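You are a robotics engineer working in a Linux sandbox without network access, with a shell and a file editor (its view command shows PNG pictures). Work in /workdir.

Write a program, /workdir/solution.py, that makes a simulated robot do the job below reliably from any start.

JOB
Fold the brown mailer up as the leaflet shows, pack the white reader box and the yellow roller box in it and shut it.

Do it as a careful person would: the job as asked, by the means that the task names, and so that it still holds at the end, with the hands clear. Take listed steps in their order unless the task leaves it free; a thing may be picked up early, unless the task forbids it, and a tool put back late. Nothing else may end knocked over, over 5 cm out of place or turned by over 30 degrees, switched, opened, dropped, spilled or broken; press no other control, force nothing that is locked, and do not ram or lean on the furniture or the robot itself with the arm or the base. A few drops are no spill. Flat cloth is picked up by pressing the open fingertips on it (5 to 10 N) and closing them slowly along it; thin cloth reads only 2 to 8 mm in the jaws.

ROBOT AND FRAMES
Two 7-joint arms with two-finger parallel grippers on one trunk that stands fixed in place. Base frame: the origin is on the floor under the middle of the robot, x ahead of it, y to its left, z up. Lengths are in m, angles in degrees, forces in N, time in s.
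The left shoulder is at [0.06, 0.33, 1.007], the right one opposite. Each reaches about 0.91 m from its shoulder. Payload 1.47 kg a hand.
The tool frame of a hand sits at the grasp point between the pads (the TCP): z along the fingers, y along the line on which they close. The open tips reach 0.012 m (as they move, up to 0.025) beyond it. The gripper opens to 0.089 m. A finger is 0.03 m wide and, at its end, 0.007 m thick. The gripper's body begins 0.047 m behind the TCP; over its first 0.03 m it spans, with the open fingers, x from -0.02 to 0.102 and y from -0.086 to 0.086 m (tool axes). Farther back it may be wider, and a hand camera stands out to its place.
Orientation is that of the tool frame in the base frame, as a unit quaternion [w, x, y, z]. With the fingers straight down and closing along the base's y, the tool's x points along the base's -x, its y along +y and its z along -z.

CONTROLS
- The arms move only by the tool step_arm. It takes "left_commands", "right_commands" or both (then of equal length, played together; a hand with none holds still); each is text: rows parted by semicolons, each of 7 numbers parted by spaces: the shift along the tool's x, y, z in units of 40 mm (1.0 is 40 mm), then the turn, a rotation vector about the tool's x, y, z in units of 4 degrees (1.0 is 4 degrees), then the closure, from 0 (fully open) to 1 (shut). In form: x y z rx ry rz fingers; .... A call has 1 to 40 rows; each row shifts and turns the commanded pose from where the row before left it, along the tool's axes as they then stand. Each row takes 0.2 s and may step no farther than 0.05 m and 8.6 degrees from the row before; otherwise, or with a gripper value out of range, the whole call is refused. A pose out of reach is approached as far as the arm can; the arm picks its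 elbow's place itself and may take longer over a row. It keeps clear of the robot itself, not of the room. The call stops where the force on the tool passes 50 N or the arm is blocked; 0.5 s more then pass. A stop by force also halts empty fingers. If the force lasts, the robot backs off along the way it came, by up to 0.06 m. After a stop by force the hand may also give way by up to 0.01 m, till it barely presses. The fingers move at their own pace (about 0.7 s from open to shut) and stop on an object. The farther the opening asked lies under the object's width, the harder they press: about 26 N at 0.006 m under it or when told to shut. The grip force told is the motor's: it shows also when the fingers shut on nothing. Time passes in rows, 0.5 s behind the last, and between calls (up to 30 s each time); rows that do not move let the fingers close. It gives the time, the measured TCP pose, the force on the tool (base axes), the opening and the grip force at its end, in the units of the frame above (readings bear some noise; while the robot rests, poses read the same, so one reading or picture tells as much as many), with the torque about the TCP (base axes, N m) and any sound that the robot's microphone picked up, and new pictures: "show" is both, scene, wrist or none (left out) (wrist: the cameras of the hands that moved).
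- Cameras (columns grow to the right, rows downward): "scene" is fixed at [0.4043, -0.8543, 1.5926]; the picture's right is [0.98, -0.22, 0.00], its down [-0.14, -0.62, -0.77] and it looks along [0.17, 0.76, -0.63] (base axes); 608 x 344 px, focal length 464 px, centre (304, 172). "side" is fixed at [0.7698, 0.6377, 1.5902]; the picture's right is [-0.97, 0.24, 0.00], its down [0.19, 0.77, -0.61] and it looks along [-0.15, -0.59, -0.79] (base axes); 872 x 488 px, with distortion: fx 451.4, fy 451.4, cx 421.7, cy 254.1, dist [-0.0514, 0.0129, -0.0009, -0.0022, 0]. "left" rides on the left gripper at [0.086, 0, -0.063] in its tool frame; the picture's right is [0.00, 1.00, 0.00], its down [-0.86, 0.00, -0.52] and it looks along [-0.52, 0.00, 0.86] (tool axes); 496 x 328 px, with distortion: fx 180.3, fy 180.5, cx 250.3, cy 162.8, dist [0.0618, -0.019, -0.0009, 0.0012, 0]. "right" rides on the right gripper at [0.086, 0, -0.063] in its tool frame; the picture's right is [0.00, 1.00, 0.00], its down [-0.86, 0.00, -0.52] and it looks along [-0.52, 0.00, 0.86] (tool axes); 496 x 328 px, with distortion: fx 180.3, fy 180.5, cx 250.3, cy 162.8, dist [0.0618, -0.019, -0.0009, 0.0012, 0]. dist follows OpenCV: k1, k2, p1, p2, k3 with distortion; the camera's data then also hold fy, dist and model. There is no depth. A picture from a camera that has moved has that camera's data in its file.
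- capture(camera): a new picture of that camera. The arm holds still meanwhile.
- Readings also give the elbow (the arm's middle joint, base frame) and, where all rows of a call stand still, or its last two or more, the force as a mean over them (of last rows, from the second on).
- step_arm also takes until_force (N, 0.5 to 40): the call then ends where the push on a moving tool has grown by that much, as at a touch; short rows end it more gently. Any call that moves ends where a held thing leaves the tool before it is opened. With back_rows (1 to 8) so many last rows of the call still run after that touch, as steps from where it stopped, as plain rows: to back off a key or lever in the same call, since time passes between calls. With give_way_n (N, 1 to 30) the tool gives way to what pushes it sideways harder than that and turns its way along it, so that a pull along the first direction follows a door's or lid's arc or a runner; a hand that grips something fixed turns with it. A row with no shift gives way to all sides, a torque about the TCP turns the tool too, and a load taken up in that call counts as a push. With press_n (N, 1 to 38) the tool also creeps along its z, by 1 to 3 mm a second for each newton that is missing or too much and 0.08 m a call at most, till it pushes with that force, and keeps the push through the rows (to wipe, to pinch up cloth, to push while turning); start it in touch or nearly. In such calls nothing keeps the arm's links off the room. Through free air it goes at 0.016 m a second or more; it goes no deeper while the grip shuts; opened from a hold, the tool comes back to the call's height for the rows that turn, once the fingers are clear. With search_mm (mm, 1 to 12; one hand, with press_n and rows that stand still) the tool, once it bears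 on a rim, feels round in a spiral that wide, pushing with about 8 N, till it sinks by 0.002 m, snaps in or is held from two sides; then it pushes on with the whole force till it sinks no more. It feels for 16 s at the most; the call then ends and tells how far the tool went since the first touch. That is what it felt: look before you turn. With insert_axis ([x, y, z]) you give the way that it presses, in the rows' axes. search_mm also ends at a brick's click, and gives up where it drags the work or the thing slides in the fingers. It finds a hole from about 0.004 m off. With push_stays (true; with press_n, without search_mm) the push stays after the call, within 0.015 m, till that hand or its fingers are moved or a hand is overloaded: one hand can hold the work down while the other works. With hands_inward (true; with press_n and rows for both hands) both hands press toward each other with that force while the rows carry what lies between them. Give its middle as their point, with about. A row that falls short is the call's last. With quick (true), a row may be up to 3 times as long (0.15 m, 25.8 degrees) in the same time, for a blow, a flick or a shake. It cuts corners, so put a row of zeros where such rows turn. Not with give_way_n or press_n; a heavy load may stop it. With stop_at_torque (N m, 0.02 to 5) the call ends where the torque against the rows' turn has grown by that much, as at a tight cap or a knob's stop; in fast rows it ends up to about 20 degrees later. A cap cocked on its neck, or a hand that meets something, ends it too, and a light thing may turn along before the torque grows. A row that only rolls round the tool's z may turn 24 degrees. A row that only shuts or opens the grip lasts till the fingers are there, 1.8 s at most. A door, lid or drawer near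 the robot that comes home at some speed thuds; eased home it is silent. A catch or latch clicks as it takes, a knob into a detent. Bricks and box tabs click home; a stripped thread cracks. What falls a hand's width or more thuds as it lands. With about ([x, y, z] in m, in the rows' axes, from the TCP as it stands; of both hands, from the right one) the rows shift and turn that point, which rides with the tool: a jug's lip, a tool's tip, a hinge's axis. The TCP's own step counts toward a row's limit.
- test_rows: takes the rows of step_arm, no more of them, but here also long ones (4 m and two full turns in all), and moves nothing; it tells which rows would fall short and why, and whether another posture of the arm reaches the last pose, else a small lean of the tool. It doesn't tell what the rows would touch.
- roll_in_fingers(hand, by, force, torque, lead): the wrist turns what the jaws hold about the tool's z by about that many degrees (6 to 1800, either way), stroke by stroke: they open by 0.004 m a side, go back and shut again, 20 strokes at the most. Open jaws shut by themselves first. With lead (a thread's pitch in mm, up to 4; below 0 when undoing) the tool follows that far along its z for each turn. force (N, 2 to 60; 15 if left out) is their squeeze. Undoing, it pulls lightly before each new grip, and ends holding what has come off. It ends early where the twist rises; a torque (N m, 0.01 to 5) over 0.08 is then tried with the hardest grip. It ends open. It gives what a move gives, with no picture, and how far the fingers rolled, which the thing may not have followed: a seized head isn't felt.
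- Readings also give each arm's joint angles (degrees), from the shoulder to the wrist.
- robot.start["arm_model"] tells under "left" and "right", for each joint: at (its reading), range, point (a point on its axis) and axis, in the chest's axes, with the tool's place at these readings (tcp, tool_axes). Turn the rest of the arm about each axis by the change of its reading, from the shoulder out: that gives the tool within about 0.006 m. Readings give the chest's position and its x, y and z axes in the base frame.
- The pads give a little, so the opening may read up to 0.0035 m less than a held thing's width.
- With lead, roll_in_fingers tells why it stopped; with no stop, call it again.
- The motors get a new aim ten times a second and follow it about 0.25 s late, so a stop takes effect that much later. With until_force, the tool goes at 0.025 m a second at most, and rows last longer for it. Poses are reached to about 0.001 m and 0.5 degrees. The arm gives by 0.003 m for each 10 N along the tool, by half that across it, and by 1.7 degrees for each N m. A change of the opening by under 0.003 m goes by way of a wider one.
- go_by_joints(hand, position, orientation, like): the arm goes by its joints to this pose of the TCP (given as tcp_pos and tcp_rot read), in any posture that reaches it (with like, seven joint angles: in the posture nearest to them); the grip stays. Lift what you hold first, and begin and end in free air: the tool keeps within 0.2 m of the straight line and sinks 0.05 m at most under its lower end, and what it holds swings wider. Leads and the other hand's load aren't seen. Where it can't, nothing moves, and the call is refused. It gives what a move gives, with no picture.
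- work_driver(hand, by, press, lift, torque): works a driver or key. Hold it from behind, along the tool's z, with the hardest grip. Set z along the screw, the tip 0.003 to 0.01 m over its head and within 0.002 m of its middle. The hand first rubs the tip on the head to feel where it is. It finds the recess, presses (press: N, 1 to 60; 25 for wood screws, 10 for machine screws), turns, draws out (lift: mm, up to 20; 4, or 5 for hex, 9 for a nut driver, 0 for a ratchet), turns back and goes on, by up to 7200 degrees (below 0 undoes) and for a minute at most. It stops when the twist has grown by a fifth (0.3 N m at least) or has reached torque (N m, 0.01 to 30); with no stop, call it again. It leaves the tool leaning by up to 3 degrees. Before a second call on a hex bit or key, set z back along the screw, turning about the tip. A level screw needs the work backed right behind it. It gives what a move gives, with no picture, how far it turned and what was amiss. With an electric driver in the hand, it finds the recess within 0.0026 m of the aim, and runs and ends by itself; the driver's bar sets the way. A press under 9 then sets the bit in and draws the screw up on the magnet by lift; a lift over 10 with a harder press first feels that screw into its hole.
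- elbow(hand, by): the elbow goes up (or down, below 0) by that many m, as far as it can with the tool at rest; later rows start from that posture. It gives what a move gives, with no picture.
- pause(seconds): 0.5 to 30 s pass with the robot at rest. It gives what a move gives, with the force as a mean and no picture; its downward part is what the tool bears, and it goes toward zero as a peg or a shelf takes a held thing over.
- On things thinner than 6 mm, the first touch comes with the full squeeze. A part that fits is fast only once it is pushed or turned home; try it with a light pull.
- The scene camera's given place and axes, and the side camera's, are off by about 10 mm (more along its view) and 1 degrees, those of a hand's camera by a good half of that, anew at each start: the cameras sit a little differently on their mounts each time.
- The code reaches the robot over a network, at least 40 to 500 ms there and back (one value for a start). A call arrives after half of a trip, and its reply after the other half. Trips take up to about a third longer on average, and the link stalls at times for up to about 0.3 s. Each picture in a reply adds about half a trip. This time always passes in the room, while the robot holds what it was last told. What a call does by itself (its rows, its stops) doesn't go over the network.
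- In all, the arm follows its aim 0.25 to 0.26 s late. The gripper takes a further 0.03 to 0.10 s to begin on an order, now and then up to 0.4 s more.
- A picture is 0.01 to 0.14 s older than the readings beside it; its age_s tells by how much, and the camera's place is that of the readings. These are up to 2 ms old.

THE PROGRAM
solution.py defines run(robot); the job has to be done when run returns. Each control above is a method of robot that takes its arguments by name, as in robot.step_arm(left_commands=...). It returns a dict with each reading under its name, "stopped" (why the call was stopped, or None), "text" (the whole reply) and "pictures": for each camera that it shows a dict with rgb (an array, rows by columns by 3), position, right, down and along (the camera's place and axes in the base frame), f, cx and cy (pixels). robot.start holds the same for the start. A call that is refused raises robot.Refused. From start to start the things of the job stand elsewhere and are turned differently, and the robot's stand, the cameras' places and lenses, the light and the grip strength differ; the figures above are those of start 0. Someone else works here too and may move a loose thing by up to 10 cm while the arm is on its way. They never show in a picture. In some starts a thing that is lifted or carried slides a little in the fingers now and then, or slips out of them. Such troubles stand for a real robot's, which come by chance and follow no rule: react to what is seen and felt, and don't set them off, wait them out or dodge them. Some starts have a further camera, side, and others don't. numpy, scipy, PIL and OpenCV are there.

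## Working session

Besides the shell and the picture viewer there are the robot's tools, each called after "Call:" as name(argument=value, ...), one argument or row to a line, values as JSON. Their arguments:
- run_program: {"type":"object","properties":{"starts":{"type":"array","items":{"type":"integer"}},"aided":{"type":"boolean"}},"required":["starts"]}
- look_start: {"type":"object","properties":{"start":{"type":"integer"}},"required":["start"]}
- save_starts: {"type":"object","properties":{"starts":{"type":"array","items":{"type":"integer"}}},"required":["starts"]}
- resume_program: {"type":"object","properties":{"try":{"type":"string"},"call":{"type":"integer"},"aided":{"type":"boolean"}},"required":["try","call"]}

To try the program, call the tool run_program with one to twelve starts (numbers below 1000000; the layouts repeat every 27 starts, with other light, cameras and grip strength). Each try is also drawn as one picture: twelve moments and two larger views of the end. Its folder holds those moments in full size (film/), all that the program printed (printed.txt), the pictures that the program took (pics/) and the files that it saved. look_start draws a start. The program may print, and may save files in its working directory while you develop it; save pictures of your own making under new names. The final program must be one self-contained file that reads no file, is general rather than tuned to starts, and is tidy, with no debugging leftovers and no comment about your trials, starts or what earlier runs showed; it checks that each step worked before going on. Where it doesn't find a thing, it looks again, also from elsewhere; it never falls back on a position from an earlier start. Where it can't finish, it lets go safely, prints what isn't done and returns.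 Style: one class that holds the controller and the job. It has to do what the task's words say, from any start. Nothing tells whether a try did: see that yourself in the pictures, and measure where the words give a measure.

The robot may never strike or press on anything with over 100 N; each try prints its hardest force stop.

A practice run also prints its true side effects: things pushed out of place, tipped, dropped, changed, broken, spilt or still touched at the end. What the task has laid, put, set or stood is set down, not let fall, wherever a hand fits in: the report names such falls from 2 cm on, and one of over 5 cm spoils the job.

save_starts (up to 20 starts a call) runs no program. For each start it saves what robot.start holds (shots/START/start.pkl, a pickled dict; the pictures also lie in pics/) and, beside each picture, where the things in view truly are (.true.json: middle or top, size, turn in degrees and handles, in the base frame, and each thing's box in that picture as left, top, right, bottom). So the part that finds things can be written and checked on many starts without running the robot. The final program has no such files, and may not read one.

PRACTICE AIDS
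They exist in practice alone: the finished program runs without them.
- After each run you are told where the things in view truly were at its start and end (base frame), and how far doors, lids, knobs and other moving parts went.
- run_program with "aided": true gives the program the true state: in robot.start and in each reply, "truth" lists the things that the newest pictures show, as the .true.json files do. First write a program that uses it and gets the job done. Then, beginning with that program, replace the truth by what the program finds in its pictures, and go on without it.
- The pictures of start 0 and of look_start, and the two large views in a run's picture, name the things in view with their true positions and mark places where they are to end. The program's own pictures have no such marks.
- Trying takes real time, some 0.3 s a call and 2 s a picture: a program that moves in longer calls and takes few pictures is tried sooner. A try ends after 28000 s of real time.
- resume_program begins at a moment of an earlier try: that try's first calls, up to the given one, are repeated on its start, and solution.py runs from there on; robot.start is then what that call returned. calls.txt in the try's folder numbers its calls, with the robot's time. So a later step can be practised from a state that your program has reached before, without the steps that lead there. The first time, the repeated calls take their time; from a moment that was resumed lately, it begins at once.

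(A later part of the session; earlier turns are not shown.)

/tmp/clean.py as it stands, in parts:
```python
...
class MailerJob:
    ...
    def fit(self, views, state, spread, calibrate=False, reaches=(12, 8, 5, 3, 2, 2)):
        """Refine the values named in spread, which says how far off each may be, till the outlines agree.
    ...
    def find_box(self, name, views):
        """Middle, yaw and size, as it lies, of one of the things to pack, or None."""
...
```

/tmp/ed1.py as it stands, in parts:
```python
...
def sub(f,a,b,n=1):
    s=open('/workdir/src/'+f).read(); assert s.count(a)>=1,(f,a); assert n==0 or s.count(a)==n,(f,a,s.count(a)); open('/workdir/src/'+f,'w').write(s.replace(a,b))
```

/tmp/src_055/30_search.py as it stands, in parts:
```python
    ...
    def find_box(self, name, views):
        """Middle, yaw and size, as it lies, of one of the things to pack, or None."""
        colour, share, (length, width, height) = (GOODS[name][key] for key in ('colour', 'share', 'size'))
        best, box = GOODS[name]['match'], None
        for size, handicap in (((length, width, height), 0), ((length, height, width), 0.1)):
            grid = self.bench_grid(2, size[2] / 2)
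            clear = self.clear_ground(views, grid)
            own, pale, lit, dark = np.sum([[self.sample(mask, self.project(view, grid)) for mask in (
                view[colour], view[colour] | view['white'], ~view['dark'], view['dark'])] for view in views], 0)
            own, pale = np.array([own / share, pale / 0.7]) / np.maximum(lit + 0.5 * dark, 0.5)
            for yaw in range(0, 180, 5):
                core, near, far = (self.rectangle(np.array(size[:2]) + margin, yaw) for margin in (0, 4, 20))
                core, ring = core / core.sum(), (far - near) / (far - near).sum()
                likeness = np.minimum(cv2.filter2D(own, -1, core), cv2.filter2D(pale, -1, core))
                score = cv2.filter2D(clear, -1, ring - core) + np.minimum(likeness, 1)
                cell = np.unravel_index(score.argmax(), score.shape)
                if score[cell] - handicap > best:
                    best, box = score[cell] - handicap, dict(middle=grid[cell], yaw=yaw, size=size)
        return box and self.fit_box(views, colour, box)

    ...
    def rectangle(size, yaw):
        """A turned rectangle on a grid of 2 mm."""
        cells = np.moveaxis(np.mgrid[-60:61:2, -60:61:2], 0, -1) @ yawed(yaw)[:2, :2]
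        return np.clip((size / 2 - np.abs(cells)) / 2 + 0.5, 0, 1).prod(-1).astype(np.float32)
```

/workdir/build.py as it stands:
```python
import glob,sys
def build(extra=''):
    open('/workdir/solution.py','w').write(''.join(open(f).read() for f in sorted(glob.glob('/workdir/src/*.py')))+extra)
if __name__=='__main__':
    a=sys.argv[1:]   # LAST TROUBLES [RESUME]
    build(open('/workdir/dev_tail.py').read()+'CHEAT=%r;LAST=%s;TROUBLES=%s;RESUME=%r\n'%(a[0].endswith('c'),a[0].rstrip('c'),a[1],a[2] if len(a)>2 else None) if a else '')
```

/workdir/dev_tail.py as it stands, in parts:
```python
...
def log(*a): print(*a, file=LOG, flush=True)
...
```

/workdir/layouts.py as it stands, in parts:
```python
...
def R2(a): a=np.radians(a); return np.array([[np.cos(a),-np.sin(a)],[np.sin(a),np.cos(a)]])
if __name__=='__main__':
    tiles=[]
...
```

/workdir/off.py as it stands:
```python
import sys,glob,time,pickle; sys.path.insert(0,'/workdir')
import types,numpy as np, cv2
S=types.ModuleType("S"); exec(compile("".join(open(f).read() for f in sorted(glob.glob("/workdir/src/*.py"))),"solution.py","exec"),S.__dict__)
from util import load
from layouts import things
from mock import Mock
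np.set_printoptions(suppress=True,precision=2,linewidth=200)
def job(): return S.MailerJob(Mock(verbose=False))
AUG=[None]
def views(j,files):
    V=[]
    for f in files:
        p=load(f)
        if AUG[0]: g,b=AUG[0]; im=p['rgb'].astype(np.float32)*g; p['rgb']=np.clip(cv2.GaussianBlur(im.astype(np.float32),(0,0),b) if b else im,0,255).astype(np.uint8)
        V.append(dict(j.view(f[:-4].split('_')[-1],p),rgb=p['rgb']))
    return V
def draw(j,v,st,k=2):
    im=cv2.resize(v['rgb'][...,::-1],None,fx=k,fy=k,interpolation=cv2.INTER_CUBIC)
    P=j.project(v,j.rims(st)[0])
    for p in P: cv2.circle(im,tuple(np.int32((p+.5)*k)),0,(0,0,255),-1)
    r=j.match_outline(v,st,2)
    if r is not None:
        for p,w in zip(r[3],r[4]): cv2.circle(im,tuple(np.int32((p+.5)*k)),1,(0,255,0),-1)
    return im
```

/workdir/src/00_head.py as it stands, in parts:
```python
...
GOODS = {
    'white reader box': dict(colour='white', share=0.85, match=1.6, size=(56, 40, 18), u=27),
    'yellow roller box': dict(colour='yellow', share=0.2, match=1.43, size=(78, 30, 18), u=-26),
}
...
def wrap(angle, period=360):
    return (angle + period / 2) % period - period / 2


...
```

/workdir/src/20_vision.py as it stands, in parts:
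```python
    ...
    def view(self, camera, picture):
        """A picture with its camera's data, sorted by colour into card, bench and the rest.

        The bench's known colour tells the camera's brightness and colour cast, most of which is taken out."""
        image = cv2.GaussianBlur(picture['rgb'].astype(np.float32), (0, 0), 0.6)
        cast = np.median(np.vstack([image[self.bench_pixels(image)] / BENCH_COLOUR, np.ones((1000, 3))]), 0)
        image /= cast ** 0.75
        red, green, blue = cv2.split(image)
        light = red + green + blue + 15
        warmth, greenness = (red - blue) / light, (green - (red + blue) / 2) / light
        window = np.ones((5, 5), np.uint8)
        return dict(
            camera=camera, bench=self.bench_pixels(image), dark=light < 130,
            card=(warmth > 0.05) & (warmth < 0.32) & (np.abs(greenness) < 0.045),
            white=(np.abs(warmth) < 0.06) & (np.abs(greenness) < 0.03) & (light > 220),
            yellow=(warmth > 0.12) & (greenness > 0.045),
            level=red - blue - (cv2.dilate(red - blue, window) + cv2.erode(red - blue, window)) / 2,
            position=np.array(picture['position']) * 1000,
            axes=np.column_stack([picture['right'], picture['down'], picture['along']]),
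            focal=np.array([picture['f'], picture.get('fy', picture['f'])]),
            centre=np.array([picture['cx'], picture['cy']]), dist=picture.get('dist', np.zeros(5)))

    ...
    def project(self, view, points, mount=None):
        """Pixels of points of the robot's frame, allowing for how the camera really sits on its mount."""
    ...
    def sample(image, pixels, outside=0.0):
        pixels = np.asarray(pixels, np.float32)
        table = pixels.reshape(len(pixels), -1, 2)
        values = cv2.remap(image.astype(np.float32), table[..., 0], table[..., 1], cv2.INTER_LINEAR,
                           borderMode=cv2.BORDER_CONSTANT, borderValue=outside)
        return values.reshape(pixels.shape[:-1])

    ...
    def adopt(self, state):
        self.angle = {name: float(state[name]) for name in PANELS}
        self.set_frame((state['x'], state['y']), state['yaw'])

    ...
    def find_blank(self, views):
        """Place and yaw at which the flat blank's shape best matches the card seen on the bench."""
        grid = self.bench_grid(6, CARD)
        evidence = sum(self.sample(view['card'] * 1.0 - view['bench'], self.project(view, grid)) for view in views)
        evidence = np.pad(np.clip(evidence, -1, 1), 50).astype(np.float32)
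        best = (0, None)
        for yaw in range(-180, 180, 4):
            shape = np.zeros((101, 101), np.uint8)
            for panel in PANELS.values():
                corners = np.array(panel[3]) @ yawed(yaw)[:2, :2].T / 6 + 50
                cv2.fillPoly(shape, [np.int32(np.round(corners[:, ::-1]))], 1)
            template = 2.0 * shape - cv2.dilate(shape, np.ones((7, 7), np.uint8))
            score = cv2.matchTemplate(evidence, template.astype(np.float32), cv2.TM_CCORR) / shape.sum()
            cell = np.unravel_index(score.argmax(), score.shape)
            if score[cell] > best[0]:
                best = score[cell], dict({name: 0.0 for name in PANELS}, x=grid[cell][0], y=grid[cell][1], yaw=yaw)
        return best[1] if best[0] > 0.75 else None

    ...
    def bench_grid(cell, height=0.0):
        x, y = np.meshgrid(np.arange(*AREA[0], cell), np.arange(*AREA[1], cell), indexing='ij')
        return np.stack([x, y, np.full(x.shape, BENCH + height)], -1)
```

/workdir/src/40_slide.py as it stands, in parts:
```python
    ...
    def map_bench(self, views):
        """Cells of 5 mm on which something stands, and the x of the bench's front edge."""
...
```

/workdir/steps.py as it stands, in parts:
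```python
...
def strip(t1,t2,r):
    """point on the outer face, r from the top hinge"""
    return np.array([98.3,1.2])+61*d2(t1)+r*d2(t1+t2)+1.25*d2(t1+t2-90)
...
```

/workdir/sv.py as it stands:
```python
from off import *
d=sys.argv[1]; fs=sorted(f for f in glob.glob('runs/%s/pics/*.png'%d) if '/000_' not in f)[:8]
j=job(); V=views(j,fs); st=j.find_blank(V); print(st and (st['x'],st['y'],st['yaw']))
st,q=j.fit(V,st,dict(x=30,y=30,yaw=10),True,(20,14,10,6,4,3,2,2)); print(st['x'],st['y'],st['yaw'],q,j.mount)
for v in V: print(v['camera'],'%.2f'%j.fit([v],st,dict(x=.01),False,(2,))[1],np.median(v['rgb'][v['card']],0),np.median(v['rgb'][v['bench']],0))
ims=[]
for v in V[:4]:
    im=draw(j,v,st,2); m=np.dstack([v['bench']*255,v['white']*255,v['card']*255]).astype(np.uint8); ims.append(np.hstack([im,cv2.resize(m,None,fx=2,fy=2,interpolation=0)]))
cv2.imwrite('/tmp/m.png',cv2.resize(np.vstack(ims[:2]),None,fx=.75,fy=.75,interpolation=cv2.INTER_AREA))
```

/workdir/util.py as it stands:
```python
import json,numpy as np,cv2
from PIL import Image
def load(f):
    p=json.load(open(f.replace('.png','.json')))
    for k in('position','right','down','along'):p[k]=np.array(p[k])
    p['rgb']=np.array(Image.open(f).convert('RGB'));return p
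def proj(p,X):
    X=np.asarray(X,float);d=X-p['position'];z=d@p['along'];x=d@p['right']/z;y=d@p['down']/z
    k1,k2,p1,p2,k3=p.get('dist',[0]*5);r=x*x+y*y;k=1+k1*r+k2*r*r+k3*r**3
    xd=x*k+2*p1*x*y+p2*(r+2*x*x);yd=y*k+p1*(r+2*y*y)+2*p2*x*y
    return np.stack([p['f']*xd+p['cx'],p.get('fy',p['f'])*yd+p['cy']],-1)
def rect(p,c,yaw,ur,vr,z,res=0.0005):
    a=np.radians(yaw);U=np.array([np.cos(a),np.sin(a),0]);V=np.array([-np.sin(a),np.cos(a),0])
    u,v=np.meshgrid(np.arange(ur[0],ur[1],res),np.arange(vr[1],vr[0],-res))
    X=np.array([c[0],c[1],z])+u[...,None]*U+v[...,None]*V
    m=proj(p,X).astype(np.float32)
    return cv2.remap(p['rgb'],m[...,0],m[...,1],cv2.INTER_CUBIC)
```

View /workdir/v/a.png

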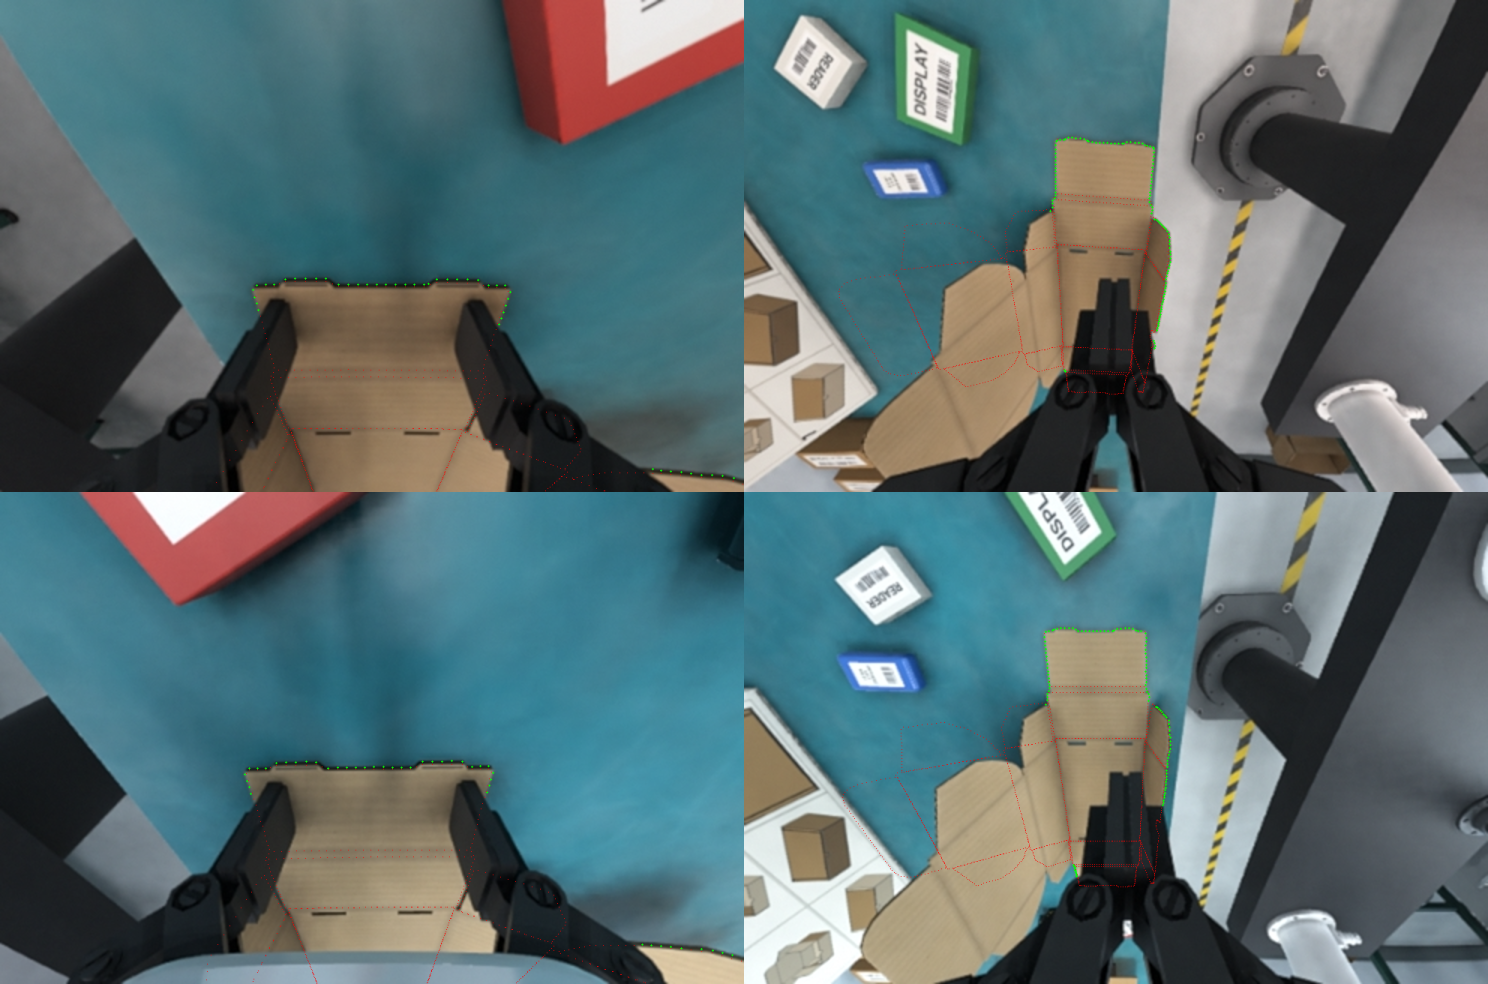

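```bash
cd /workdir && cat > bx.py <<'EOF'
import off; from off import *
import re,json
src="".join(open(f).read() for f in sorted(glob.glob("/workdir/src/*.py")))
src=src.replace("                cell = np.unravel_index(score.argmax(), score.shape)\n                if score[cell] - handicap","                self.SC=np.maximum(self.SC,score-handicap)\n                cell = np.unravel_index(score.argmax(), score.shape)\n                if score[cell] - handicap")
exec(compile(src,'s','exec'),S.__dict__)
from layouts import things
def go(a):
    d,aug=a; off.AUG[0]=aug
    fs=sorted(f for f in glob.glob('runs/%s/pics/*.png'%d) if '/000_' not in f)[:8]
    j=job(); V=views(j,fs); st=j.find_blank(V)
    if not st: return d,aug,'NO BLANK'
    st,q=j.fit(V,st,dict(x=30,y=30,yaw=10),True,(20,14,10,6,4,3,2,2)); j.adopt(st); out='q%.2f'%q
    seen,edge=j.map_bench(V); out+=' edge %d blocked %d'%(edge,seen[:130,50:200].sum())
    for l in [l for l in open('runs/%s/log.txt'%d) if l.startswith('  BOX')][:2]:
        name=' '.join(l.split()[1:4]); m=re.search(r'\[([-\d.]+), ([-\d.]+), [\d.]+\] (\S+)$',l.strip()); t=np.array([float(m[1]),float(m[2])])*1000
        j.SC=-9; b=j.find_box(name,V); far=np.linalg.norm(j.bench_grid(2)[...,:2]-t,axis=-1)>40
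        out+=' | %s %.2f other %.2f '%(name[0],j.SC[~far].max(),j.SC[far].max())+('MISS' if b is None else 'e%.1f %.0f'%(np.linalg.norm(b['middle'][:2]-t),S.wrap(b['yaw']-float(m[3]),180)))
    return d,aug,out
if __name__=='__main__':
    import multiprocessing as mp
    augs=eval(sys.argv[1])
    with mp.Pool(2) as p:
        for r in p.imap(go,[(d,a) for d in sys.argv[2:] for a in augs]): print(*r,flush=True)
EOF
python bx.py "[None,((1.3,1.2,1.08),1.1),((.68,.75,.83),1.1)]" 063_start27 063_start39 063_start42 063_start43 063_start45 063_start53 063_start32 061_start37 061_start31 061_start34
```

```text
063_start27 None q0.98 edge 395 blocked 475 | w 1.86 other 1.56 e1.4 -3 | y 1.56 other 1.13 e0.0 0
063_start27 ((1.3, 1.2, 1.08), 1.1) q0.98 edge 395 blocked 483 | w 1.76 other 1.55 e1.0 -4 | y 1.53 other 1.17 e1.0 -4
063_start27 ((0.68, 0.75, 0.83), 1.1) q0.96 edge 395 blocked 441 | w 1.92 other 1.62 e3.2 2 | y 1.52 other 1.07 e0.0 0
063_start39 None q0.98 edge 345 blocked 800 | w 1.83 other 1.53 e3.2 -3 | y 1.76 other 1.21 e0.0 0
063_start39 ((1.3, 1.2, 1.08), 1.1) q0.98 edge 345 blocked 825 | w 1.80 other 1.52 e3.2 -3 | y 1.68 other 1.11 e1.0 0
063_start39 ((0.68, 0.75, 0.83), 1.1) q0.96 edge 345 blocked 794 | w 1.86 other 1.53 e3.2 -3 | y 1.71 other 1.20 e0.0 1
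063_start42 None q0.99 edge 300 blocked 1252 | w 1.98 other 1.53 e0.0 -1 | y 1.69 other 1.13 e2.0 -1
063_start42 ((1.3, 1.2, 1.08), 1.1) q0.98 edge 300 blocked 1213 | w 1.63 other 1.54 e0.0 -1 | y 1.52 other 1.19 e2.0 1
063_start42 ((0.68, 0.75, 0.83), 1.1) q0.92 edge 295 blocked 1222 | w 1.97 other 1.60 e1.0 2 | y 1.63 other 1.04 e2.0 -1
063_start43 None q0.98 edge 345 blocked 823 | w 1.86 other 1.51 e2.2 2 | y 1.82 other 1.24 e0.0 0
063_start43 ((1.3, 1.2, 1.08), 1.1) q0.97 edge 345 blocked 852 | w 1.87 other 1.51 e2.2 -1 | y 1.74 other 1.19 e1.0 0
063_start43 ((0.68, 0.75, 0.83), 1.1) q0.80 edge 345 blocked 796 | w 1.87 other 1.51 e3.0 1 | y 1.76 other 0.91 e0.0 0
063_start45 None q0.97 edge 345 blocked 772 | w 1.87 other 1.48 e0.0 0 | y 1.76 other 1.30 e0.0 0
063_start45 ((1.3, 1.2, 1.08), 1.1) q0.95 edge 345 blocked 785 | w 1.84 other 1.47 e0.0 -1 | y 1.69 other 1.15 e1.0 0
063_start45 ((0.68, 0.75, 0.83), 1.1) q0.95 edge 345 blocked 772 | w 1.88 other 1.47 e0.0 2 | y 1.71 other 1.16 e0.0 0
063_start53 None q0.99 edge 445 blocked 848 | w 1.90 other 1.56 e2.2 -3 | y 1.56 other 1.05 e1.0 -1
063_start53 ((1.3, 1.2, 1.08), 1.1) q0.99 edge 445 blocked 836 | w 1.89 other 1.57 e1.0 -4 | y 1.45 other 1.03 e1.4 0
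063_start53 ((0.68, 0.75, 0.83), 1.1) q0.92 edge 445 blocked 756 | w 1.91 other 1.60 e2.2 -3 | y 1.50 other 1.01 e1.4 0
063_start32 None q0.96 edge 300 blocked 859 | w 1.90 other 1.48 e1.0 0 | y 1.65 other 1.11 e1.0 -1
063_start32 ((1.3, 1.2, 1.08), 1.1) q0.96 edge 300 blocked 878 | w 1.88 other 1.47 e1.0 1 | y 1.63 other 1.08 e0.0 0
063_start32 ((0.68, 0.75, 0.83), 1.1) q0.93 edge 295 blocked 850 | w 1.92 other 1.47 e1.0 0 | y 1.63 other 1.03 e1.0 -1
061_start37 None q0.96 edge 345 blocked 616 | w 1.97 other 1.57 e1.0 0 | y 1.63 other 1.08 e1.0 0
061_start37 ((1.3, 1.2, 1.08), 1.1) q0.94 edge 345 blocked 627 | w 1.96 other 1.58 e0.0 0 | y 1.59 other 1.14 e1.0 0
061_start37 ((0.68, 0.75, 0.83), 1.1) q0.93 edge 345 blocked 608 | w 1.97 other 1.52 e1.0 0 | y 1.60 other 1.04 e1.0 0
061_start31 None q0.99 edge 345 blocked 603 | w 1.88 other 1.63 e2.2 0 | y 1.62 other 1.30 e1.0 -2
061_start31 ((1.3, 1.2, 1.08), 1.1) q0.99 edge 345 blocked 610 | w 1.86 other 1.63 e2.2 -3 | y 1.59 other 1.19 e1.0 0
061_start31 ((0.68, 0.75, 0.83), 1.1) q0.95 edge 340 blocked 601 | w 1.89 other 1.51 e2.2 -3 | y 1.59 other 1.22 e1.0 -3
061_start34 None q0.98 edge 345 blocked 770 | w 1.90 other 1.59 e1.0 2 | y 1.63 other 1.30 e1.4 0
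061_start34 ((1.3, 1.2, 1.08), 1.1) q0.98 edge 345 blocked 792 | w 1.89 other 1.52 e1.0 2 | y 1.59 other 1.26 e1.0 -2
061_start34 ((0.68, 0.75, 0.83), 1.1) q0.95 edge 345 blocked 767 | w 1.92 other 1.52 e1.0 2 | y 1.59 other 1.11 e1.0 -3
```

```bash
cd /workdir && cat > /tmp/e.py <<'EOF'
exec(open('/tmp/ed1.py').read())
sub('20_vision.py', '''            yellow=(warmth > 0.12) & (greenness > 0.045),
''', '''            yellow=(warmth > 0.12) & (greenness > 0.045), vivid=(greenness < -0.035) | (greenness > 0.125) & (warmth < 0.12),
''')
sub('30_search.py', '''            own, pale, lit, dark = np.sum([[self.sample(mask, self.project(view, grid)) for mask in (
                view[colour], view[colour] | view['white'], ~view['dark'], view['dark'])] for view in views], 0)
            own, pale = np.array([own / share, pale / 0.7]) / np.maximum(lit + 0.5 * dark, 0.5)
''', '''            own, pale, foreign, lit, dark = np.sum([[self.sample(mask, self.project(view, grid)) for mask in (
                view[colour], view[colour] | view['white'], view['vivid'] & ~view['dark'], ~view['dark'], view['dark'])]
                for view in views], 0)
            own, pale, foreign = np.array([own / share, pale / 0.7, foreign]) / np.maximum(lit + 0.5 * dark, 0.5)
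''')
sub('30_search.py', '''                score = cv2.filter2D(clear, -1, ring - core) + np.minimum(likeness, 1)
''', '''                score = cv2.filter2D(clear - foreign, -1, ring) - cv2.filter2D(clear + foreign, -1, core)
                score += np.minimum(likeness, 1)
''')
EOF
python /tmp/e.py; python bx.py "[None,((.68,.75,.83),1.1)]" 063_start27 063_start39 063_start42 063_start43 063_start45 063_start53 063_start32 061_start37 061_start31 061_start34 | cut -d'|' -f2-
```

```text
 w 1.86 other 1.56 e1.4 -3 | y 1.56 other 1.13 e0.0 0
 w 1.92 other 1.62 e3.2 2 | y 1.52 other 1.07 e0.0 0
 w 1.83 other 1.53 e3.2 -3 | y 1.76 other 1.21 e0.0 0
 w 1.86 other 1.53 e3.2 -3 | y 1.71 other 1.20 e0.0 1
 w 1.98 other 1.53 e0.0 -1 | y 1.69 other 1.13 e2.0 -1
 w 1.97 other 1.60 e1.0 2 | y 1.63 other 1.04 e2.0 -1
 w 1.86 other 1.51 e2.2 2 | y 1.82 other 1.24 e0.0 0
 w 1.87 other 1.51 e3.0 1 | y 1.76 other 0.91 e0.0 0
 w 1.87 other 1.48 e0.0 0 | y 1.76 other 1.30 e0.0 0
 w 1.88 other 1.47 e0.0 2 | y 1.71 other 1.16 e0.0 0
 w 1.90 other 1.56 e2.2 -3 | y 1.56 other 1.05 e1.0 -1
 w 1.91 other 1.60 e2.2 -3 | y 1.50 other 1.01 e1.4 0
 w 1.90 other 1.48 e1.0 0 | y 1.65 other 1.11 e1.0 -1
 w 1.92 other 1.47 e1.0 0 | y 1.63 other 1.03 e1.0 -1
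 w 1.97 other 1.57 e1.0 0 | y 1.63 other 1.08 e1.0 0
 w 1.97 other 1.52 e1.0 0 | y 1.60 other 1.04 e1.0 0
 w 1.88 other 1.63 e2.2 0 | y 1.62 other 1.30 e1.0 -2
 w 1.89 other 1.51 e2.2 -3 | y 1.59 other 1.22 e1.0 -3
 w 1.90 other 1.59 e1.0 2 | y 1.63 other 1.30 e1.4 0
 w 1.92 other 1.52 e1.0 2 | y 1.59 other 1.11 e1.0 -3
```

```bash
cd /workdir && sed -i "s/out+=' | %s %.2f other %.2f '%(name\[0\],j.SC\[~far\].max(),j.SC\[far\].max())/out+=' | %s %.2f other %.2f at %s '%(name[0],j.SC[~far].max(),j.SC[far].max(),j.bench_grid(2)[far][j.SC[far].argmax()][:2])/" bx.py && python bx.py "[None]" 063_start27 063_start39 063_start42 063_start53 061_start37 061_start31 | cut -d' ' -f1,4,5,8-
```

```text
063_start27 edge 395 | w 1.86 other 1.56 at [ 680. -394.] e1.4 -3 | y 1.56 other 1.13 at [790. 340.] e0.0 0
063_start39 edge 345 | w 1.83 other 1.53 at [804. 166.] e3.2 -3 | y 1.76 other 1.21 at [340. 616.] e0.0 0
063_start42 edge 300 | w 1.98 other 1.53 at [ 630. -346.] e0.0 -1 | y 1.69 other 1.13 at [500. 426.] e2.0 -1
063_start53 edge 445 | w 1.90 other 1.56 at [ 686. -346.] e2.2 -3 | y 1.56 other 1.05 at [762. 406.] e1.0 -1
061_start37 edge 345 | w 1.97 other 1.57 at [ 656. -396.] e1.0 0 | y 1.63 other 1.08 at [674. 372.] e1.0 0
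061_start31 edge 345 | w 1.88 other 1.63 at [ 660. -394.] e2.2 0 | y 1.62 other 1.30 at [344. 586.] e1.0 -2
```

```bash
cd /workdir && cat > /tmp/e.py <<'EOF'
exec(open('/tmp/ed1.py').read())
sub('20_vision.py', ''' vivid=(greenness < -0.035) | (greenness > 0.125) & (warmth < 0.12),
''', '''
''')
sub('30_search.py', '''            own, pale, foreign, lit, dark = np.sum([[self.sample(mask, self.project(view, grid)) for mask in (
                view[colour], view[colour] | view['white'], view['vivid'] & ~view['dark'], ~view['dark'], view['dark'])]
                for view in views], 0)
            own, pale, foreign = np.array([own / share, pale / 0.7, foreign]) / np.maximum(lit + 0.5 * dark, 0.5)
''','''            own, pale, lit, dark = np.sum([[self.sample(mask, self.project(view, grid)) for mask in (
                view[colour], view[colour] | view['white'], ~view['dark'], view['dark'])] for view in views], 0)
            own, pale = np.array([own / share, pale / 0.7]) / np.maximum(lit + 0.5 * dark, 0.5)
''')
sub('30_search.py', '''                core, near, far = (self.rectangle(np.array(size[:2]) + margin, yaw) for margin in (0, 4, 20))
                core, ring = core / core.sum(), (far - near) / (far - near).sum()
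''', '''                core, near, far, beyond = (self.rectangle(np.array(size[:2]) + margin, yaw) for margin in (0, 4, 20, 34))
                core, ring, surroundings = (part / part.sum() for part in (core, far - near, beyond - far))
''')
sub('30_search.py', '''                score = cv2.filter2D(clear - foreign, -1, ring) - cv2.filter2D(clear + foreign, -1, core)
                score += np.minimum(likeness, 1)
''','''                score = cv2.filter2D(clear, -1, ring - core) + np.minimum(likeness, 1)
                score -= np.maximum(cv2.filter2D(np.minimum(pale, 1), -1, surroundings) - 0.2, 0)
''')
EOF
python /tmp/e.py; python bx.py "[None,((.68,.75,.83),1.1)]" 063_start27 063_start39 063_start42 063_start43 063_start45 063_start53 063_start32 061_start37 061_start31 061_start34 | cut -d'|' -f2-
```

```text
 w 1.86 other 1.33 at [868. 202.] e1.4 -3 | y 1.56 other 1.11 at [642. 408.] e0.0 0
 w 1.92 other 1.27 at [ 472. -228.] e3.2 2 | y 1.52 other 1.03 at [640. 410.] e0.0 0
 w 1.83 other 1.33 at [ 486. -276.] e3.2 -3 | y 1.76 other 0.97 at [656. 206.] e0.0 0
 w 1.86 other 1.28 at [ 816. -186.] e3.2 -3 | y 1.71 other 0.94 at [656. 206.] e0.0 1
 w 1.98 other 1.40 at [ 380. -226.] e0.0 -1 | y 1.69 other 1.13 at [500. 426.] e2.0 -1
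 w 1.97 other 1.32 at [ 380. -226.] e1.0 2 | y 1.63 other 1.04 at [492. 434.] e2.0 -1
 w 1.86 other 1.33 at [406. 332.] e2.2 2 | y 1.82 other 0.97 at [660. 252.] e0.0 0
 w 1.87 other 1.32 at [406. 332.] e3.0 1 | y 1.76 other 0.88 at [646. 172.] e0.0 0
 w 1.87 other 1.32 at [ 498. -250.] e0.0 0 | y 1.76 other 1.04 at [700. 212.] e0.0 0
 w 1.88 other 1.31 at [434. 316.] e0.0 2 | y 1.71 other 0.99 at [700. 212.] e0.0 0
 w 1.90 other 1.33 at [ 654. -186.] e2.2 -3 | y 1.56 other 0.98 at [762. 406.] e1.0 -1
 w 1.91 other 1.28 at [900. -66.] e2.2 -3 | y 1.50 other 0.97 at [762. 406.] e1.4 0
 w 1.90 other 1.38 at [260.   0.] e1.0 0 | y 1.65 other 1.11 at [558. 364.] e1.0 -1
 w 1.92 other 1.37 at [262.   0.] e1.0 0 | y 1.63 other 1.03 at [558. 364.] e1.0 -1
 w 1.97 other 1.38 at [ 454. -294.] e1.0 0 | y 1.63 other 1.08 at [674. 372.] e1.0 0
 w 1.97 other 1.33 at [ 464. -288.] e1.0 0 | y 1.60 other 1.04 at [674. 376.] e1.0 0
 w 1.88 other 1.35 at [502. 438.] e2.2 0 | y 1.62 other 1.10 at [602. 382.] e1.0 -2
 w 1.89 other 1.34 at [502. 440.] e2.2 -3 | y 1.59 other 1.10 at [602. 382.] e1.0 -3
 w 1.90 other 1.41 at [390. 226.] e1.0 2 | y 1.63 other 1.00 at [552. 316.] e1.4 0
 w 1.92 other 1.39 at [390. 226.] e1.0 2 | y 1.59 other 0.89 at [548. 316.] e1.0 -3
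```

```bash
cd /workdir && sed -i "s/match=1.6,/match=1.55,/; s/match=1.43,/match=1.33,/" src/00_head.py && python build.py 99 2 && cp -r src /tmp/src_064
```

```text
(no output)
```

Call:
run_program(
  starts=[1010,1012,41,1016,1017,1018,1020,1021,1022,1023],
  aided=true,
)

```text
start 1010: the program ran to its end; ended at 627 s after 330 calls; force stops 0; side effects: none; picture: runs/066_start1010/film.png
truly, at the start (base frame, m): brown mailer middle [0.515, 0.021, 0.741], turned -70.0 degrees; white reader box middle [0.763, -0.197, 0.749], turned 150.0 degrees; brown mailer inside top [0.518, 0.022, 0.743], turned -70.0 degrees; yellow roller box middle [0.7, 0.283, 0.749], turned -122.0 degrees; cover sheet middle [0.61, 0.62, 0.776], turned 0.0 degrees; sheet rest middle [0.61, 0.62, 0.757], turned 0.0 degrees; red keypad box middle [0.458, 0.33, 0.749], turned -98.0 degrees; short divider middle [0.45, 0.92, 0.756], turned -90.0 degrees; green display box middle [0.481, -0.324, 0.749], turned -89.0 degrees; short divider middle [0.48, 0.92, 0.756], turned -90.0 degrees; short divider middle [0.51, 0.92, 0.756], turned -90.0 degrees; divider rack middle [0.495, 0.92, 0.746], turned -90.0 degrees
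truly, at the end (base frame, m): brown mailer middle [0.501, 0.02, 0.741], turned -92.0 degrees; white reader box middle [0.501, -0.009, 0.752], turned 178.0 degrees; brown mailer inside top [0.505, 0.02, 0.743], turned -92.0 degrees; yellow roller box middle [0.506, 0.045, 0.752], turned 178.0 degrees; brown mailer right wall top middle [0.498, -0.076, 0.803], turned to 83.0 degrees (shut 90.0, open 0.0); brown mailer left wall top middle [0.504, 0.115, 0.803], turned to 82.3 degrees (shut 90.0, open 0.0); brown mailer right outer wall middle [0.498, -0.079, 0.772], turned to 89.6 degrees (shut 90.0, open 0.0); brown mailer right lid wing middle [0.499, -0.068, 0.778], turned to 89.0 degrees (shut 90.0, open 0.0); brown mailer right front ear middle [0.466, -0.074, 0.771], turned to 89.5 degrees (shut 90.0, open 0.0); brown mailer right inner wall middle [0.498, -0.072, 0.773], turned to 96.3 degrees (shut 90.0, open 0.0); brown mailer left outer wall middle [0.504, 0.118, 0.772], turned to 89.6 degrees (shut 90.0, open 0.0); brown mailer left front ear middle [0.472, 0.116, 0.771], turned to 89.5 degrees (shut 90.0, open 0.0); brown mailer left lid wing middle [0.504, 0.107, 0.778], turned to 89.0 degrees (shut 90.0, open 0.0); brown mailer right back ear middle [0.529, -0.076, 0.77], turned to 89.5 degrees (shut 90.0, open 0.0); brown mailer left inner wall middle [0.504, 0.111, 0.773], turned to 97.0 degrees (shut 90.0, open 0.0); brown mailer left back ear middle [0.535, 0.114, 0.77], turned to 89.5 degrees (shut 90.0, open 0.0)
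truly, parts that move: brown mailer right front ear turns from 90 (shut) to 0 (open) degrees: -0 at the start, -15.9 to 148.7 on the way, 89.5 at the end; brown mailer right wall top turns from 90 (shut) to 0 (open) degrees: 0 at the start, 0 to 98.9 on the way, 83 at the end; brown mailer right inner wall turns from 90 (shut) to 0 (open) degrees: 0 at the start, 0 to 108.9 on the way, 96.3 at the end; brown mailer right outer wall turns from 90 (shut) to 0 (open) degrees: -0 at the start, -0 to 90.8 on the way, 89.6 at the end; brown mailer front wall turns from 90 (shut) to 0 (open) degrees: 0 at the start, 0 to 143.4 on the way, 89.1 at the end; brown mailer right back ear turns from 90 (shut) to 0 (open) degrees: 0 at the start, -4.4 to 146.7 on the way, 89.5 at the end; brown mailer back wall turns from 90 (shut) to 0 (open) degrees: -0 at the start, -0 to 139.4 on the way, 91.2 at the end; brown mailer left wall top turns from 90 (shut) to 0 (open) degrees: 0 at the start, -0.2 to 99.2 on the way, 82.3 at the end
The mailer is folded, packed and shut.

start 1012: the program ran to its end; ended at 641 s after 340 calls; force stops 0; side effects: none; picture: runs/066_start1012/film.png
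truly, at the start (base frame, m): brown mailer middle [0.469, 0.032, 0.742], turned -121.0 degrees; white reader box middle [0.608, -0.239, 0.749], turned 18.0 degrees; brown mailer inside top [0.473, 0.03, 0.743], turned -121.0 degrees; yellow roller box middle [0.616, 0.311, 0.749], turned 131.0 degrees; brown mailer right back ear middle [0.481, -0.115, 0.742], turned to -0.0 degrees (shut 90.0, open 0.0); brown mailer right inner wall middle [0.368, -0.137, 0.742], turned to -0.0 degrees (shut 90.0, open 0.0); brown mailer right wall top middle [0.385, -0.108, 0.742], turned to -0.0 degrees (shut 90.0, open 0.0); spare printer module middle [0.503, 0.299, 0.756], turned -77.0 degrees; brown mailer right outer wall middle [0.403, -0.079, 0.742], turned to 0.0 degrees (shut 90.0, open 0.0); red keypad box middle [0.401, 0.239, 0.749], turned -71.0 degrees; brown mailer right lid wing middle [0.561, -0.151, 0.742], turned to -0.0 degrees (shut 90.0, open 0.0); brown mailer left front ear middle [0.457, 0.178, 0.742], turned to -0.0 degrees (shut 90.0, open 0.0); brown mailer right front ear middle [0.334, -0.027, 0.742], turned to -0.0 degrees (shut 90.0, open 0.0); brown mailer left inner wall middle [0.57, 0.2, 0.742], turned to -0.0 degrees (shut 90.0, open 0.0); brown mailer left wall top middle [0.553, 0.171, 0.742], turned to -0.0 degrees (shut 90.0, open 0.0); brown mailer back wall middle [0.544, -0.013, 0.742], turned to 0.0 degrees (shut 90.0, open 0.0)
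truly, at the end (base frame, m): brown mailer middle [0.43, -0.061, 0.741], turned -90.0 degrees; white reader box middle [0.43, -0.09, 0.752], turned -180.0 degrees; brown mailer inside top [0.434, -0.061, 0.743], turned -90.0 degrees; yellow roller box middle [0.433, -0.037, 0.752], turned 180.0 degrees; brown mailer right wall top middle [0.43, -0.156, 0.803], turned to 83.8 degrees (shut 90.0, open 0.0); brown mailer left wall top middle [0.43, 0.034, 0.803], turned to 80.6 degrees (shut 90.0, open 0.0); brown mailer right outer wall middle [0.43, -0.159, 0.772], turned to 89.6 degrees (shut 90.0, open 0.0); brown mailer right front ear middle [0.397, -0.156, 0.772], turned to 89.5 degrees (shut 90.0, open 0.0); brown mailer right lid wing middle [0.43, -0.148, 0.778], turned to 89.0 degrees (shut 90.0, open 0.0); brown mailer right inner wall middle [0.43, -0.152, 0.773], turned to 95.5 degrees (shut 90.0, open 0.0); brown mailer left outer wall middle [0.43, 0.038, 0.772], turned to 89.6 degrees (shut 90.0, open 0.0); brown mailer left front ear middle [0.397, 0.034, 0.772], turned to 89.5 degrees (shut 90.0, open 0.0); brown mailer left lid wing middle [0.43, 0.026, 0.778], turned to 89.0 degrees (shut 90.0, open 0.0); brown mailer left inner wall middle [0.43, 0.03, 0.774], turned to 98.6 degrees (shut 90.0, open 0.0); brown mailer right back ear middle [0.461, -0.156, 0.77], turned to 89.5 degrees (shut 90.0, open 0.0); brown mailer left back ear middle [0.461, 0.034, 0.77], turned to 89.5 degrees (shut 90.0, open 0.0)
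truly, parts that move: brown mailer right back ear turns from 90 (shut) to 0 (open) degrees: -0 at the start, -4.9 to 146.4 on the way, 89.5 at the end; brown mailer right inner wall turns from 90 (shut) to 0 (open) degrees: -0 at the start, -0 to 106.4 on the way, 95.5 at the end; brown mailer right wall top turns from 90 (shut) to 0 (open) degrees: -0 at the start, -0 to 98.7 on the way, 83.8 at the end; brown mailer right outer wall turns from 90 (shut) to 0 (open) degrees: 0 at the start, 0 to 90.7 on the way, 89.6 at the end; brown mailer right lid wing turns from 90 (shut) to 0 (open) degrees: -0 at the start, -14.8 to 158.3 on the way, 89 at the end; brown mailer left front ear turns from 90 (shut) to 0 (open) degrees: -0 at the start, -15 to 147.6 on the way, 89.5 at the end; brown mailer right front ear turns from 90 (shut) to 0 (open) degrees: -0 at the start, -15 to 148 on the way, 89.5 at the end; brown mailer left inner wall turns from 90 (shut) to 0 (open) degrees: -0 at the start, -0.2 to 110.1 on the way, 98.6 at the end
The mailer is folded, packed and shut.

start 41: the program ran to its end; ended at 718 s after 354 calls; force stops 0; side effects: none; picture: runs/066_start41/film.png
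truly, at the start (base frame, m): brown mailer middle [0.469, -0.015, 0.741], turned -110.0 degrees; white reader box middle [0.589, -0.269, 0.749], turned -141.0 degrees; brown mailer inside top [0.472, -0.016, 0.743], turned -110.0 degrees; yellow roller box middle [0.705, 0.291, 0.749], turned -120.0 degrees; brown mailer right inner wall middle [0.403, -0.2, 0.741], turned to 0.0 degrees (shut 90.0, open 0.0); brown mailer right wall top middle [0.414, -0.168, 0.741], turned to 0.0 degrees (shut 90.0, open 0.0); brown mailer right outer wall middle [0.425, -0.136, 0.741], turned to -0.0 degrees (shut 90.0, open 0.0); green display box middle [0.433, -0.33, 0.749], turned -118.0 degrees; brown mailer right back ear middle [0.509, -0.157, 0.741], turned to 0.0 degrees (shut 90.0, open 0.0); cover sheet middle [0.56, 0.57, 0.776], turned 0.0 degrees; brown mailer right front ear middle [0.348, -0.099, 0.741], turned to -0.0 degrees (shut 90.0, open 0.0); sheet rest middle [0.56, 0.57, 0.757], turned 0.0 degrees; brown mailer right lid wing middle [0.595, -0.176, 0.741], turned to 0.0 degrees (shut 90.0, open 0.0); brown mailer back wall middle [0.551, -0.044, 0.741], turned to -0.0 degrees (shut 90.0, open 0.0); blue battery middle [0.585, -0.372, 0.749], turned -95.0 degrees; brown mailer front wall middle [0.387, 0.014, 0.741], turned to 0.0 degrees (shut 90.0, open 0.0)
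truly, at the end (base frame, m): brown mailer middle [0.476, -0.027, 0.741], turned -93.0 degrees; white reader box middle [0.476, -0.057, 0.752], turned 177.0 degrees; brown mailer inside top [0.48, -0.027, 0.743], turned -93.0 degrees; yellow roller box middle [0.481, -0.003, 0.752], turned 178.0 degrees; brown mailer right wall top middle [0.471, -0.122, 0.803], turned to 83.2 degrees (shut 90.0, open 0.0); brown mailer left wall top middle [0.481, 0.068, 0.802], turned to 92.5 degrees (shut 90.0, open 0.0); brown mailer right outer wall middle [0.471, -0.126, 0.772], turned to 89.6 degrees (shut 90.0, open 0.0); brown mailer right lid wing middle [0.472, -0.114, 0.778], turned to 89.0 degrees (shut 90.0, open 0.0); brown mailer right front ear middle [0.439, -0.12, 0.772], turned to 89.5 degrees (shut 90.0, open 0.0); brown mailer right inner wall middle [0.472, -0.118, 0.773], turned to 96.1 degrees (shut 90.0, open 0.0); brown mailer left front ear middle [0.448, 0.07, 0.772], turned to 89.5 degrees (shut 90.0, open 0.0); brown mailer left outer wall middle [0.481, 0.071, 0.772], turned to 89.5 degrees (shut 90.0, open 0.0); brown mailer left lid wing middle [0.481, 0.06, 0.778], turned to 89.0 degrees (shut 90.0, open 0.0); brown mailer left inner wall middle [0.481, 0.064, 0.772], turned to 86.9 degrees (shut 90.0, open 0.0); brown mailer right back ear middle [0.502, -0.124, 0.77], turned to 89.5 degrees (shut 90.0, open 0.0); brown mailer left back ear middle [0.512, 0.066, 0.77], turned to 89.5 degrees (shut 90.0, open 0.0)
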